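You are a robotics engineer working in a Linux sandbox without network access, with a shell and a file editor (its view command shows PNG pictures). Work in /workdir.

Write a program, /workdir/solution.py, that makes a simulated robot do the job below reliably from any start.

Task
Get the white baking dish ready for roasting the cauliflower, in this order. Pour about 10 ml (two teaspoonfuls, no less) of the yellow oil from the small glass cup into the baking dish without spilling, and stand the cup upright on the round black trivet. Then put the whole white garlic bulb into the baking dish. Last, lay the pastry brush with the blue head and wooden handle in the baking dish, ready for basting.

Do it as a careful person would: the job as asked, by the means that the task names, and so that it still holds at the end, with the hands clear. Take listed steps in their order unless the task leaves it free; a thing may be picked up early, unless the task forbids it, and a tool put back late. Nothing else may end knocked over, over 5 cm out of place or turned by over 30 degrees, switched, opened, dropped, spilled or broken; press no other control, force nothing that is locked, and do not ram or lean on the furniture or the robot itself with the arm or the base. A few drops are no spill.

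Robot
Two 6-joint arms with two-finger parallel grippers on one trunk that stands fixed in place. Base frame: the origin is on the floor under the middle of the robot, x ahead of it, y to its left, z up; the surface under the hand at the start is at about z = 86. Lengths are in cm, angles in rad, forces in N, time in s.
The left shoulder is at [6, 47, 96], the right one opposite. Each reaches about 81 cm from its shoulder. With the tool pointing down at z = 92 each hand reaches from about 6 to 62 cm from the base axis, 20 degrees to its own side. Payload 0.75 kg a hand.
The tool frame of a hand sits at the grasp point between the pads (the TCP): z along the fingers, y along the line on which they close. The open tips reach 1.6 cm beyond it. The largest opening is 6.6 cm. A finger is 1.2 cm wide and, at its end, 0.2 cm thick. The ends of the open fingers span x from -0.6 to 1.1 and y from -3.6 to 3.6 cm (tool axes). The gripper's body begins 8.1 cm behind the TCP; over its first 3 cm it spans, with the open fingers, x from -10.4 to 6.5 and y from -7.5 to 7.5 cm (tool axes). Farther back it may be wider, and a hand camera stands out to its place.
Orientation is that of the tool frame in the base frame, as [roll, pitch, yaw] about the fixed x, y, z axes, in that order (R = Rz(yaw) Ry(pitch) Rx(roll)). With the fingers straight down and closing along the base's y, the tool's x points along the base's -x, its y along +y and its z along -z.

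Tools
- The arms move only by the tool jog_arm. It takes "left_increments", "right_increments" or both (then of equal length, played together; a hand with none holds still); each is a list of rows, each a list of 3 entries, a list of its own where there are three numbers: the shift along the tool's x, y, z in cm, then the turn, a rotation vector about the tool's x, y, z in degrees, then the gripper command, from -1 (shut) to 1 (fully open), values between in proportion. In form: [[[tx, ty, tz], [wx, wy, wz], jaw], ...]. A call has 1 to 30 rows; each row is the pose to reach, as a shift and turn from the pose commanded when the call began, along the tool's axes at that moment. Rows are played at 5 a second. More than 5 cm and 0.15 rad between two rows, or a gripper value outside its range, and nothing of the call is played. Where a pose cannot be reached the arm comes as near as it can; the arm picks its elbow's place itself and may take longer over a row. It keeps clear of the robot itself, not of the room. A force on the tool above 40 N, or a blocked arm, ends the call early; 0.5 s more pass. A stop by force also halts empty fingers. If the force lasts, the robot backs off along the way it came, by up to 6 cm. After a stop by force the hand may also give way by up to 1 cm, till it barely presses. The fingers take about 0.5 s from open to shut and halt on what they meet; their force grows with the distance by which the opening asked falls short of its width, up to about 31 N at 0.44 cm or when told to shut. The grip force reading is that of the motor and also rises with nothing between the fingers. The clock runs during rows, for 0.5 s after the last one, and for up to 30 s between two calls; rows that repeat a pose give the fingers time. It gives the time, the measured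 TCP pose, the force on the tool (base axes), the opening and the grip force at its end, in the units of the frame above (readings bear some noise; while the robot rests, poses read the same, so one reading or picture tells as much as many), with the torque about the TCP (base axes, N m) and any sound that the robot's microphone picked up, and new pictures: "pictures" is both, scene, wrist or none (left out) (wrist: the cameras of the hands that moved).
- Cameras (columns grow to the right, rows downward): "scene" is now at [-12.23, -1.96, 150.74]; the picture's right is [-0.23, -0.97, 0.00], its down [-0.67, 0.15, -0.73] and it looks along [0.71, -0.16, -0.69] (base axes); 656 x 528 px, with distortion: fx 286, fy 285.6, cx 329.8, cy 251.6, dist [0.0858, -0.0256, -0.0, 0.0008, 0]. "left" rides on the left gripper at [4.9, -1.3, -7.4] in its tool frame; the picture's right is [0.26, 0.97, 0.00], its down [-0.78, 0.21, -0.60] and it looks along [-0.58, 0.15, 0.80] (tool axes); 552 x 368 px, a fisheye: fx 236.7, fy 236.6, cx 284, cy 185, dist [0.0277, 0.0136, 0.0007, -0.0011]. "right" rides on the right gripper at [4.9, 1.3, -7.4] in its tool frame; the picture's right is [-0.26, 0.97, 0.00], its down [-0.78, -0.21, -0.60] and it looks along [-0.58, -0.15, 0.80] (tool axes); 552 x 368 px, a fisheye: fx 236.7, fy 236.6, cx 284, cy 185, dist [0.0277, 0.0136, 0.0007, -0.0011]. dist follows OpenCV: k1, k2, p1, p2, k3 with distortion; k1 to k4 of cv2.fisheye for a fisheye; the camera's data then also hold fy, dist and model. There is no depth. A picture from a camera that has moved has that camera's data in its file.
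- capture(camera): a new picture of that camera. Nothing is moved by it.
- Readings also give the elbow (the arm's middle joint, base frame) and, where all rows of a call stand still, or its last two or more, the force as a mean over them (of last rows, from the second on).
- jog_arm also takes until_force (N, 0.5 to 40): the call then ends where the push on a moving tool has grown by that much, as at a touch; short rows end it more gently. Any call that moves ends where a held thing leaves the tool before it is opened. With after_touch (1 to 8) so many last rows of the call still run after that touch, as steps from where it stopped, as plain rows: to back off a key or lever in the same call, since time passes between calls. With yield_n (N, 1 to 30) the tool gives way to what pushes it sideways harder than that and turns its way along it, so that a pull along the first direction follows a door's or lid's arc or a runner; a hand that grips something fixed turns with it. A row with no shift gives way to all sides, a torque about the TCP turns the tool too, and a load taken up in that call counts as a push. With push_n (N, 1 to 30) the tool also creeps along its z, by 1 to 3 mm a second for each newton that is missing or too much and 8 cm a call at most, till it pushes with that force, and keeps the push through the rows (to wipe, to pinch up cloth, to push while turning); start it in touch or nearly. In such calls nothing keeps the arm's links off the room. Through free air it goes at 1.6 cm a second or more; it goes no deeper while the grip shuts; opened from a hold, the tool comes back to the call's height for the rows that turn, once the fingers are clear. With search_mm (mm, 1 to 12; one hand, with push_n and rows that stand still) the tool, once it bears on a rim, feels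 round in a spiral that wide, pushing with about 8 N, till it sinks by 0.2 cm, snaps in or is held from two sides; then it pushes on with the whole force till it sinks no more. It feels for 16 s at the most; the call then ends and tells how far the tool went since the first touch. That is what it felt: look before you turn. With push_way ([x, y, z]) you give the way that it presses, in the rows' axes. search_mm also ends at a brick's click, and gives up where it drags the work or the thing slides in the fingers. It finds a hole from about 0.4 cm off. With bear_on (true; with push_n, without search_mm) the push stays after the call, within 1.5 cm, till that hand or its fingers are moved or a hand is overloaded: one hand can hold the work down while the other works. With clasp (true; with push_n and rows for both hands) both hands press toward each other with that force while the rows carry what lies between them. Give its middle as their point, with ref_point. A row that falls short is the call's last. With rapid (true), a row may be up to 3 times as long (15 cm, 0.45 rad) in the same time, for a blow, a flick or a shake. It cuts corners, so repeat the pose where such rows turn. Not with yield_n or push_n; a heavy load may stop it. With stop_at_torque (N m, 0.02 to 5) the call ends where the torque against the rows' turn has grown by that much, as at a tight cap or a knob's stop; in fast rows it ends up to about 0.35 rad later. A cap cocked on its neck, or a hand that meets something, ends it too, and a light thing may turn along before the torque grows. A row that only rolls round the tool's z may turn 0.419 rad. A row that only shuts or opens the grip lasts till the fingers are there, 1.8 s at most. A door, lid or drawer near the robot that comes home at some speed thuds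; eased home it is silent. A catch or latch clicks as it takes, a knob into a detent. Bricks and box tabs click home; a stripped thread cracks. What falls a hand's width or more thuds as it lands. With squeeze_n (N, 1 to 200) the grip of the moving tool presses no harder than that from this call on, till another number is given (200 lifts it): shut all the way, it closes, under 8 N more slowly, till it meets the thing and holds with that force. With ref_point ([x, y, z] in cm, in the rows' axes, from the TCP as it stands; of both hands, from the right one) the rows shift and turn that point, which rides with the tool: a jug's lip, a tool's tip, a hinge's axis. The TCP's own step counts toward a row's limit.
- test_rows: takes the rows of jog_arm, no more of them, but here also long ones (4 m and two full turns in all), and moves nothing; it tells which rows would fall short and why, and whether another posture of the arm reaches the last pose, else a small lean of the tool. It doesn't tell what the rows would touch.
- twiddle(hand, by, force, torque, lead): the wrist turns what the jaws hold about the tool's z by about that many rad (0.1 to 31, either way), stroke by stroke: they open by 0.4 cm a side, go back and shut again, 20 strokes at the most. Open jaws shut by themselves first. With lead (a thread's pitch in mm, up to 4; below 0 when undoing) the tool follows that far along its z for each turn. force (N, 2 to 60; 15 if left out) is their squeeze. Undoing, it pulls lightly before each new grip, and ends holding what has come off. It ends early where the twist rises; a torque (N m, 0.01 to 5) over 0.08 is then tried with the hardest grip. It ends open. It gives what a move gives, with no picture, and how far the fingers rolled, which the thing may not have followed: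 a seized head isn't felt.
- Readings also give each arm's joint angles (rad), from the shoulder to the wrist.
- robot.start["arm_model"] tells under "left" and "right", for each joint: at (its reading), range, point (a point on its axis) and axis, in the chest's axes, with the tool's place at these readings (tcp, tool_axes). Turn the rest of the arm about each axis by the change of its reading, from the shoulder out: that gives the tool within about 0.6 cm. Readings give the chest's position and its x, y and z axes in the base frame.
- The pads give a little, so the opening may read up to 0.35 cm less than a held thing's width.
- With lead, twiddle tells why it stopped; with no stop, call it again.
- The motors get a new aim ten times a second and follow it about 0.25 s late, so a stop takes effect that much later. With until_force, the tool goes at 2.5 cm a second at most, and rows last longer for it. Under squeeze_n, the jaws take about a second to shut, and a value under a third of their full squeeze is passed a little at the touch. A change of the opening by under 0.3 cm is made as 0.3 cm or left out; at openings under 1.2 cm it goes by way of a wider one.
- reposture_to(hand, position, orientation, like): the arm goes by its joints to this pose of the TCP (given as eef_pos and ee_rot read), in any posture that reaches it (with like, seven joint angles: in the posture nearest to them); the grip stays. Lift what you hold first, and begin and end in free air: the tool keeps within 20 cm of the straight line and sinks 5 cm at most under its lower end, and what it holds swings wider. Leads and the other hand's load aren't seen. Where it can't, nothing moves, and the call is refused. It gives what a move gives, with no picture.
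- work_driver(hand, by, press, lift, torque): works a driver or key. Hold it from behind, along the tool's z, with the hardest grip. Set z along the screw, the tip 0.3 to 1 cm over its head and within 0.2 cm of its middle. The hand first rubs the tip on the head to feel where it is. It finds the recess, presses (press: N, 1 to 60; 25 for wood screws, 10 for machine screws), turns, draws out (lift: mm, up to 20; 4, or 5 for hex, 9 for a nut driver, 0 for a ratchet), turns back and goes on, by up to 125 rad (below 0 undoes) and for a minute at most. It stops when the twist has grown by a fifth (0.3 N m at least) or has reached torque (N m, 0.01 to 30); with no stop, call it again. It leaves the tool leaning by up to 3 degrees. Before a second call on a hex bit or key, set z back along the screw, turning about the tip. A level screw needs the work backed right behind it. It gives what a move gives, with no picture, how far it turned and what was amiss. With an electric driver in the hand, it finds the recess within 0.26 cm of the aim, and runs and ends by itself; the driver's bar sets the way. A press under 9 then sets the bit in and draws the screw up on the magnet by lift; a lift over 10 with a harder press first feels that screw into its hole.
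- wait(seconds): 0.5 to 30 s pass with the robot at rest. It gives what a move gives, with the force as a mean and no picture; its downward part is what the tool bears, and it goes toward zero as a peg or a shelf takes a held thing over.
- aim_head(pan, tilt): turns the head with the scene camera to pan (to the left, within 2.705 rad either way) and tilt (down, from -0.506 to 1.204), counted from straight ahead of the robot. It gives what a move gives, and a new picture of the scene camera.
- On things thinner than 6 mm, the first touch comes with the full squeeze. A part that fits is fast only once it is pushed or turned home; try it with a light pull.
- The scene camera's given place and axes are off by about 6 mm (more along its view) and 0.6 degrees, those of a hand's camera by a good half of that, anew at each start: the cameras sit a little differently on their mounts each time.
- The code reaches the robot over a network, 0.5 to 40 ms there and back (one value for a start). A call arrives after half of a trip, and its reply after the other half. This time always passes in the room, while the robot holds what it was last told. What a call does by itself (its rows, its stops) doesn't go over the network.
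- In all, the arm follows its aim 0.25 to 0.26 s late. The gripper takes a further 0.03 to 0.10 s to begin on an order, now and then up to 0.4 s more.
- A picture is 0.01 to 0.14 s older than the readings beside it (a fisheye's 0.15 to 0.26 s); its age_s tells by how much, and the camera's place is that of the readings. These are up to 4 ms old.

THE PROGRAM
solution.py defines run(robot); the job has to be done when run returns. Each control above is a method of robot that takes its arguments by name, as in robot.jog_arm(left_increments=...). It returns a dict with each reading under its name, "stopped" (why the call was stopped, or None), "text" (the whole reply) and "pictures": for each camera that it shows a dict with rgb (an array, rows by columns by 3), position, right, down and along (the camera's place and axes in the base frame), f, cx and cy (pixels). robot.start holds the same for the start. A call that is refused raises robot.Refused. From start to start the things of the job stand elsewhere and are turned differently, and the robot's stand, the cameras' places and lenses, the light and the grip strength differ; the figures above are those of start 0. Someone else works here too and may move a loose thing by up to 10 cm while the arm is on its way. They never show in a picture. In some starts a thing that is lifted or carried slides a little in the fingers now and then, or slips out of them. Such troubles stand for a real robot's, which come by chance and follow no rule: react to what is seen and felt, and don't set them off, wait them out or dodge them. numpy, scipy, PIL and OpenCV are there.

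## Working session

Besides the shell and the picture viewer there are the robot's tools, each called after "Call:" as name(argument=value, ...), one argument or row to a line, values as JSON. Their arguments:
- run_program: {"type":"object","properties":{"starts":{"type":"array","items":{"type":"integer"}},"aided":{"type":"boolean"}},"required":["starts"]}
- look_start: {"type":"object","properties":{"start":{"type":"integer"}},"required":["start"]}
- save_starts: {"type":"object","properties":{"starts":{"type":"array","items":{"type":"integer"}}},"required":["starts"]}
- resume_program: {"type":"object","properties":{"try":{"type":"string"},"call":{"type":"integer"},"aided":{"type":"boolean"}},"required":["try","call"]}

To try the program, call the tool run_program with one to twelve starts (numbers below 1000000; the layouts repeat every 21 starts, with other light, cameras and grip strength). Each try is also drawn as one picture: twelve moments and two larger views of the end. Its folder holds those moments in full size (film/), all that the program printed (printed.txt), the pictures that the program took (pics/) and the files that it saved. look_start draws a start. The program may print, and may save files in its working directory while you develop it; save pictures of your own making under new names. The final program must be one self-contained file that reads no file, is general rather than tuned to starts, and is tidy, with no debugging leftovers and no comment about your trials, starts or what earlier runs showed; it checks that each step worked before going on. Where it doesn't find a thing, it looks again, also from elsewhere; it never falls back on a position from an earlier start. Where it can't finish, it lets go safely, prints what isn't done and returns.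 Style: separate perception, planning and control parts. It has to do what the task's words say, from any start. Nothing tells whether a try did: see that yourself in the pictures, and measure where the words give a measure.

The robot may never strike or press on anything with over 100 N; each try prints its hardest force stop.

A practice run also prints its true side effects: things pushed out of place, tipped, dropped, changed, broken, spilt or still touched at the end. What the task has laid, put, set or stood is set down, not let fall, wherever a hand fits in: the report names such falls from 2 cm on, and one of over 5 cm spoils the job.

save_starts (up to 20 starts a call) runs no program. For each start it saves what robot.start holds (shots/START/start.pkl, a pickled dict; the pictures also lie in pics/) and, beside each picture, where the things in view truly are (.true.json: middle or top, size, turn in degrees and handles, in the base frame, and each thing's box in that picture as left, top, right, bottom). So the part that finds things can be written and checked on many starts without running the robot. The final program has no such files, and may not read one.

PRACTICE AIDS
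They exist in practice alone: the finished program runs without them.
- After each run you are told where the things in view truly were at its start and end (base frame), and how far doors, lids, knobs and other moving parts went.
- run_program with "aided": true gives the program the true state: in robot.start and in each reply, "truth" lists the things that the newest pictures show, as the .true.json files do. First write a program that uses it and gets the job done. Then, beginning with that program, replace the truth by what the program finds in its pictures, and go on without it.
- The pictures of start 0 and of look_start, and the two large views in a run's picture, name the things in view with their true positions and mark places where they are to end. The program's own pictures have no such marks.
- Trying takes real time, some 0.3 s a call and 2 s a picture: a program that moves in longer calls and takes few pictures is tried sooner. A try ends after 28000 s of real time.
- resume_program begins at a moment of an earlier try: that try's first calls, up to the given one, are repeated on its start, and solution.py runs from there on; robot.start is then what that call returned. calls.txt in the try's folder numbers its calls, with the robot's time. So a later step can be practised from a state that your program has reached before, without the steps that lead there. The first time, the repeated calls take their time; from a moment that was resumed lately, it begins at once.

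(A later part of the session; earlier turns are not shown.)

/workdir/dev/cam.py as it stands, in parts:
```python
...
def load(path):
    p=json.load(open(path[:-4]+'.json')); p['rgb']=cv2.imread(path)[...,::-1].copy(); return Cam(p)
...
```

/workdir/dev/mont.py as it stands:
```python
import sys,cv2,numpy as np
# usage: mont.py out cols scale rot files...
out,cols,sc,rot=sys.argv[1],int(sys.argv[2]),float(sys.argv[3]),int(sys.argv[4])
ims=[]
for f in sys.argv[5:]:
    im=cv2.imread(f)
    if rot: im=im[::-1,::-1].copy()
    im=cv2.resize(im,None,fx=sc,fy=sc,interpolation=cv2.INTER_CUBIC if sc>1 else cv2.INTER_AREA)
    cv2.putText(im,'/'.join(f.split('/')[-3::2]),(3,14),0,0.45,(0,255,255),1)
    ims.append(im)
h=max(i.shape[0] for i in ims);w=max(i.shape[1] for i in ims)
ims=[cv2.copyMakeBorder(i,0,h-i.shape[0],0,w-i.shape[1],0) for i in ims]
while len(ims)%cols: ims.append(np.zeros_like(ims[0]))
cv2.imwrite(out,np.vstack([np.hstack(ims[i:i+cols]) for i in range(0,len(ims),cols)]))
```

```bash
cd /workdir; python - <<'E'
import pickle,numpy as np
np.set_printoptions(precision=2,suppress=True,linewidth=200)
d=pickle.load(open('runs/012_start0/id.pkl','rb'))
print(type(d),len(d))
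for x in d[:70]: print(*[np.degrees(v) if isinstance(v,np.ndarray) and v.shape==(6,) else v for v in x])
E
```

```text
<class 'list'> 114
[ 16.04  48.7   40.11  10.31  37.24 -40.11] [ 16.21  49.22  39.59  10.49  38.22 -39.82] [100.74  55.22 271.27   2.06 247.79  -3.47] 5.9
[ 16.04  49.7   40.11  10.31  37.24 -40.11] [ 16.1   50.19  39.59  11.    37.82 -40.39] [ 83.48  -4.32 154.4    1.54 157.29  -5.73] 7.0
[ 16.04  50.7   40.11  10.31  37.24 -40.11] [ 16.1   51.11  39.59  10.77  37.82 -40.22] [ 99.79  60.49 240.65   6.01 195.36  -0.56] 8.2
[ 16.04  51.2   40.11  10.31  37.24 -40.11] [ 16.1   51.11  40.11  10.6   37.41 -39.99] [  15.92 -170.96 -148.88   13.25  -64.03    0.95] 9.3
[ 16.04  51.7   40.11  10.31  37.24 -40.11] [ 16.1   51.91  39.88  10.71  37.47 -40.11] [ 39.79 -49.97 121.93  -1.52 138.64  -2.45] 10.4
[ 16.04  52.    40.11  10.31  37.24 -40.11] [ 16.1   52.2   39.88  10.77  37.59 -40.11] [ 43.58 -97.26  78.79  -1.91 106.26  -4.32] 11.5
[ 16.04  50.7   40.11  10.31  37.24 -40.11] [ 16.1   52.2   39.48  10.71  37.99 -40.22] [ 57.72 207.98 280.79   1.91 177.08   2.57] 12.6
[ 16.04  49.7   40.11  10.31  37.24 -40.11] [ 16.1   52.2   39.82  11.    37.59 -40.28] [ -23.22   20.17 -188.41   -3.04 -172.94   -4.77] 13.7
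[ 16.04  48.7   40.11  10.31  37.24 -40.11] [ 15.99  52.08  39.08  11.12  38.22 -40.39] [ 22.95 388.41 231.93 -10.71  62.92  -2.31] 14.8
[ 16.04  47.7   40.11  10.31  37.24 -40.11] [ 15.99  50.88  39.08  10.77  37.99 -40.28] [ -57.52   69.87 -196.29   -9.79 -208.07   -5.14] 15.9
[ 16.04  47.2   40.11  10.31  37.24 -40.11] [ 15.99  50.19  39.48  10.77  37.7  -40.11] [ -33.56   99.56  -93.64   -7.49 -119.07   -3.9 ] 17.0
[ 16.04  46.7   40.11  10.31  37.24 -40.11] [ 15.99  50.08  39.08  10.89  38.1  -40.28] [ 10.29 304.75 181.25  -9.02  45.76  -0.08] 18.1
[ 16.04  46.4   40.11  10.31  37.24 -40.11] [ 15.99  49.79  38.79  10.77  38.62 -40.22] [ 15.14 338.38 210.24  -5.27  60.45   1.31] 19.2
[ 16.04  47.7   40.11  10.31  37.24 -40.11] [ 15.99  49.62  39.42  10.49  37.7  -39.88] [ -44.76  -60.45 -205.35    4.3  -161.02    2.53] 20.3
[ 16.04  48.7   40.11  10.31  37.24 -40.11] [ 15.99  49.62  39.3   10.49  37.82 -39.88] [ 27.23  27.07 108.28  -3.84  92.97  -2.97] 21.4
[ 16.04  48.7   41.11  10.31  37.24 -40.11] [ 15.99  49.62  40.28  10.49  37.59 -39.88] [ -48.91 -148.65 -191.88   -5.04 -113.56   -3.52] 22.6
[ 16.04  48.7   42.11  10.31  37.24 -40.11] [ 15.99  49.68  41.31  10.43  37.59 -39.82] [  -4.22  -97.21 -170.14    4.89 -120.44   -0.59] 23.7
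[ 16.04  48.7   42.61  10.31  37.24 -40.11] [ 15.99  49.62  42.28  10.6   37.3  -39.82] [ -40.7  -139.37 -211.49   -1.14 -132.42   -1.17] 24.8
[ 16.04  48.7   43.11  10.31  37.24 -40.11] [ 15.99  49.68  42.28  10.31  37.7  -39.59] [ -74.91 -108.39 -117.73   -4.04  -72.39    2.05] 25.9
[ 16.04  48.7   43.41  10.31  37.24 -40.11] [ 15.99  49.68  42.63  10.2   37.7  -39.59] [-52.45 -27.75   2.78  -4.05  15.43   2.65] 27.1
[ 16.04  48.7   42.11  10.31  37.24 -40.11] [ 15.99  49.68  41.31  10.89  38.27 -40.22] [ 99.3  135.78 282.51  -0.19 202.28  -3.19] 28.2
[ 16.04  48.7   41.11  10.31  37.24 -40.11] [ 15.99  49.68  40.22  10.31  38.27 -39.48] [ -8.97  86.07 231.51  -5.82 193.77   2.36] 29.3
[ 16.04  48.7   40.11  10.31  37.24 -40.11] [ 15.99  49.68  40.11  10.2   37.7  -39.48] [ 56.06  98.6  181.38  -3.32 144.2   -5.63] 30.4
[ 16.04  48.7   39.11  10.31  37.24 -40.11] [ 15.99  49.68  38.27  10.6   38.1  -39.82] [ 53.92  86.49 195.04  -1.74 149.49  -2.37] 31.5
[ 16.04  48.7   38.61  10.31  37.24 -40.11] [ 15.99  49.68  37.47  10.6   38.22 -39.88] [ 49.7  146.18 299.1    2.43 224.15   3.14] 32.6
[ 16.04  48.7   38.11  10.31  37.24 -40.11] [ 15.99  49.68  37.13  10.6   38.39 -39.99] [ 66.37 143.31 285.82  -0.74 214.31  -0.15] 33.7
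[ 16.04  48.7   37.81  10.31  37.24 -40.11] [ 15.99  49.79  36.38  10.6   38.5  -39.99] [ -58.94 -182.78 -182.98   -2.58  -97.98    0.52] 34.8
[ 16.04  48.7   39.11  10.31  37.24 -40.11] [ 15.99  49.68  39.59  10.6   37.01 -39.99] [-22.09 128.55 159.55  -5.    92.03   4.95] 35.9
[ 16.04  48.7   40.11  10.31  37.24 -40.11] [ 15.99  49.68  39.88  10.31  37.3  -39.82] [-10.43   1.46 -36.27   3.54 -44.08   1.88] 37.0
[ 16.04  48.7   40.11  10.31  38.24 -40.11] [ 15.99  49.68  39.88  11.4   38.27 -40.51] [ 13.58  -1.12 -14.62  -2.8  -21.59  -3.62] 38.1
[ 16.04  48.7   40.11  10.31  39.24 -40.11] [ 15.99  49.68  39.3   11.    39.88 -40.39] [ 50.66 155.95 297.57  -0.72 216.37   0.93] 39.3
[ 16.04  48.7   40.11  10.31  39.74 -40.11] [ 15.99  49.68  39.99  10.89  39.99 -40.39] [32.48 90.8  95.21  4.68 46.92  3.12] 40.4
[ 16.04  48.7   40.11  10.31  40.24 -40.11] [ 15.99  49.68  39.88  10.77  40.62 -40.28] [ 15.63 108.66 169.45 -12.59 112.11  -6.22] 41.5
[ 16.04  48.7   40.11  10.31  40.54 -40.11] [ 15.99  49.68  39.88  10.77  40.62 -40.28] [-10.89  21.19  68.39  -5.08  50.3   -0.1 ] 42.6
[ 16.04  48.7   40.11  10.31  39.24 -40.11] [ 15.99  49.79  39.59  10.49  39.82 -39.99] [-23.74  50.1   58.35  -0.83  42.54   4.76] 43.7
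[ 16.04  48.7   40.11  10.31  38.24 -40.11] [ 15.99  49.79  39.59  10.71  39.08 -40.11] [ 44.81 125.45 193.17   3.9  144.89   3.21] 44.8
[ 16.04  48.7   40.11  10.31  37.24 -40.11] [ 15.99  49.79  39.48  10.31  38.22 -39.59] [-18.11  43.94  88.09  -3.14  70.76   1.5 ] 45.9
[ 16.04  48.7   40.11  10.31  36.24 -40.11] [ 15.99  49.79  39.08  10.43  37.41 -39.82] [ 82.16 138.09 279.83  -0.55 208.3   -2.23] 47.0
[ 16.04  48.7   40.11  10.31  35.74 -40.11] [ 15.99  49.79  39.88  10.89  36.21 -40.22] [  11.92  -98.82 -154.35    1.36  -95.1    -5.47] 48.1
[ 16.04  48.7   40.11  10.31  35.24 -40.11] [ 15.99  49.79  39.71  10.71  35.92 -39.88] [32.11 28.57 60.14  5.3  47.07  1.9 ] 49.2
[ 16.04  48.7   40.11  10.31  34.94 -40.11] [ 15.99  49.79  39.59  10.71  35.92 -39.88] [ 47.22 151.79 217.18   6.25 144.94   6.24] 50.3
[ 16.04  48.7   40.11  10.31  36.24 -40.11] [ 15.99  49.79  39.71  10.43  36.5  -39.82] [  1.13 -35.08 -47.68   2.12 -36.15   0.02] 51.4
[ 16.04  48.7   40.11  10.31  37.24 -40.11] [ 15.99  49.79  39.59  10.77  37.7  -40.22] [29.08  6.81 45.49 -2.56 30.29 -2.92] 52.5
[ 17.04  48.7   40.11  10.31  37.24 -40.11] [ 17.02  49.79  39.59  10.31  37.82 -39.59] [-34.02  55.32 104.76  -7.66  71.23   0.99] 53.6
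[ 18.04  48.7   40.11  10.31  37.24 -40.11] [ 17.88  49.79  39.48  10.31  37.87 -39.71] [ -3.2   60.01 119.9    0.5   86.51   4.12] 54.8
[ 18.54  48.7   40.11  10.31  37.24 -40.11] [ 18.28  49.9   39.42  10.31  37.99 -39.71] [-18.75 -68.83 -83.63   4.88 -51.15   3.76] 55.9
[ 19.04  48.7   40.11  10.31  37.24 -40.11] [ 18.91  49.9   39.71  10.49  37.47 -39.99] [ -73.47 -134.12 -215.43    2.54 -141.93    5.65] 57.0
[ 19.34  48.7   40.11  10.31  37.24 -40.11] [ 19.08  49.9   39.82  10.43  37.59 -40.11] [ -4.93 118.44 156.3  -11.33  89.89  -2.84] 58.1
[ 18.04  48.7   40.11  10.31  37.24 -40.11] [ 18.11  49.79  39.88  11.12  37.59 -40.28] [ 36.38 -29.93 -20.04   1.85  -4.55  -4.4 ] 59.2
[ 17.04  48.7   40.11  10.31  37.24 -40.11] [ 17.07  49.79  39.88  10.89  37.47 -40.22] [62.94 66.97 82.57 10.94 44.64  2.57] 60.3
[ 16.04  48.7   40.11  10.31  37.24 -40.11] [ 16.21  49.79  39.99  11.    37.47 -40.28] [ 39.63 -27.41 -61.89   7.49 -50.93  -0.18] 61.4
[ 15.04  48.7   40.11  10.31  37.24 -40.11] [ 15.18  49.68  39.88  10.77  37.59 -40.22] [ -27.83 -108.06 -200.8     8.94 -135.88    3.83] 62.5
[ 14.54  48.7   40.11  10.31  37.24 -40.11] [ 14.61  49.68  39.59  10.89  37.99 -40.28] [ 86.38 131.55 262.79  -0.15 189.97  -3.21] 63.6
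[ 14.04  48.7   40.11  10.31  37.24 -40.11] [ 14.09  49.68  39.3   10.89  38.1  -40.28] [ 79.27  45.83 187.72   4.43 162.61  -2.34] 64.7
[ 13.74  48.7   40.11  10.31  37.24 -40.11] [ 13.81  49.68  39.3   11.12  38.1  -40.28] [ 56.29 -12.51  77.77   3.7   82.45  -2.04] 65.8
[ 15.04  48.7   40.11  10.31  37.24 -40.11] [ 14.78  49.79  39.3   10.89  38.1  -39.99] [ -39.22 -136.63 -154.59   -1.5   -83.42   -0.5 ] 66.9
[ 16.04  48.7   40.11  10.31  37.24 -40.11] [ 15.7   49.79  39.19  10.89  38.1  -40.11] [-11.74   6.65  55.78  -1.83  49.27   1.34] 68.0
[ 17.19   0.   103.13   0.    74.48  17.19] [ 17.07   1.38 102.9    0.69  74.08  16.67] [  -1.98   19.56 -238.03    3.8  -191.79   -1.29] 74.0
[ 17.19   1.   103.13   0.    74.48  17.19] [ 17.02   1.32 103.08   0.69  74.31  16.62] [ 22.75 -28.32 -83.87   5.48 -61.16  -1.56] 75.1
[ 17.19   2.   103.13   0.    74.48  17.19] [ 17.02   1.38 103.19   0.57  74.31  16.67] [ 13.71 -89.44 -52.25   3.51   8.79  -1.26] 76.2
[ 17.19   2.5  103.13   0.    74.48  17.19] [ 17.02   2.01 103.3    0.57  74.31  16.67] [  4.28 -67.32  -6.19   3.53  25.19   1.64] 77.3
[ 17.19   3.   103.13   0.    74.48  17.19] [ 17.02   2.52 103.3    0.57  74.31  16.67] [ 22.9  -80.71 -55.56  13.27  17.12   1.26] 78.4
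[ 17.19   3.3  103.13   0.    74.48  17.19] [ 17.02   2.58 103.3    0.57  74.31  16.67] [-25.14 -52.93  16.88 -13.76  24.09  -0.74] 79.5
[ 17.19   2.   103.13   0.    74.48  17.19] [ 17.02   2.58 103.3    0.57  74.6   16.67] [ -9.46  45.9   21.37  -1.41 -17.84  -0.11] 80.6
[ 17.19   1.   103.13   0.    74.48  17.19] [ 17.19   2.52 103.3    0.57  74.48  16.9 ] [  8.99  74.71 -72.13  -0.32 -86.52  -1.67] 81.7
[ 17.19   0.   103.13   0.    74.48  17.19] [ 17.19   1.38 103.3    0.57  74.48  16.9 ] [ 28.18  84.68 -31.25  13.97 -72.11   0.48] 82.8
[ 17.19  -1.   103.13   0.    74.48  17.19] [ 17.19   0.4  103.19   0.52  74.48  16.9 ] [ 12.72  68.54 -74.17  12.78 -79.17   1.38] 83.9
[ 17.19  -1.5  103.13   0.    74.48  17.19] [ 17.19   0.   103.19   0.57  74.6   16.9 ] [-11.91 100.44  -4.78 -10.01 -64.88  -0.22] 85.0
[ 17.19  -2.   103.13   0.    74.48  17.19] [ 17.07  -0.52 103.19   0.57  74.6   16.9 ] [ 12.25 140.02  55.44   8.27 -48.44   3.3 ] 86.1
[ 17.19  -2.3  103.13   0.    74.48  17.19] [ 17.07  -0.8  103.08   0.57  74.83  16.9 ] [  1.81 126.87  33.96   0.61 -65.15   1.43] 87.2
```

```bash
cd /workdir/dev; cat e2.py; ls ../runs/006_start0/pics ../runs/007_start0/pics | grep png | tr '\n' ' '; python mont.py v.png 3 1 1 ../runs/005_start0/pics/00{2,6}_right.png ../runs/006_start0/pics/*_right.png $(ls ../runs/007_start0/pics/*_right.png | sed -n '2p;6p;9p')
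```

```text
def run(robot):
    h=H(robot); h.rec('start')
    rng=np.random.default_rng(1)
    def go(hand,r,az,z,yaw,lean,roll,tilt=0):
        sy=-47 if hand=='right' else 47
        p=np.array([6+r*math.cos(math.radians(az)),sy+r*math.sin(math.radians(az)),z])
        R=Rz(az+yaw)@Rx(tilt)@Ry(-lean)@DOWN@Rz(roll)
        h.move(hand,p,R,hold=2,step=4,rstep=.14,pictures='wrist'); h.rec(hand)
    go('left',30,-10,112,0,0,0)
    for a in [(35,10,112,0,0,0),(35,10,100,0,0,0),(45,20,103,0,0,0),(45,0,103,0,0,40),(45,10,103,0,0,-40),(45,25,108,0,-15,0),(52,15,104,0,0,0),(55,15,100,0,15,0),(60,15,100,0,25,0),(62,20,98,0,35,0),(64,15,97,0,45,0),(64,15,98,0,45,0,-15),(62,15,98,0,45,0,15),(50,25,102,0,45,0,-15),(48,35,105,0,40,0,-45),(48,35,105,0,40,0,45),(40,30,105,0,20,0,20),(35,5,100,0,40,0,15),(30,20,103,0,0,80),(30,25,103,0,0,-60),(35,10,112,0,0,0)]:
        go('right',*a)
    for a in [(35,-25,108,0,0,0),(42,-30,100,0,0,0),(42,-20,100,0,0,50),(40,-30,100,0,0,-50),(48,-40,104,0,0,0),(50,-45,104,0,15,0),(35,-25,102,0,0,-90),(35,-25,102,0,-15,0),(35,-25,102,0,20,0),(30,-20,112,0,0,0)]:
        go('left',*a)
000_left.png 000_right.png 000_scene.png 010_right.png 018_right.png 020_right.png 024_right.png 025_right.png 031_right.png 032_scene.png 033_left.png 035_right.png 038_right.png 039_left.png 041_right.png 042_left.png 045_right.png 046_left.png 048_right.png 049_left.png 052_right.png 053_left.png 055_right.png 056_left.png 059_right.png 060_left.png 062_right.png 063_left.png 066_right.png 067_left.png 069_right.png 070_left.png 073_right.png 074_left.png 076_right.png 077_left.png 080_right.png 081_left.png 083_right.png 084_left.png 088_right.png 089_scene.png 090_left.png 
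```

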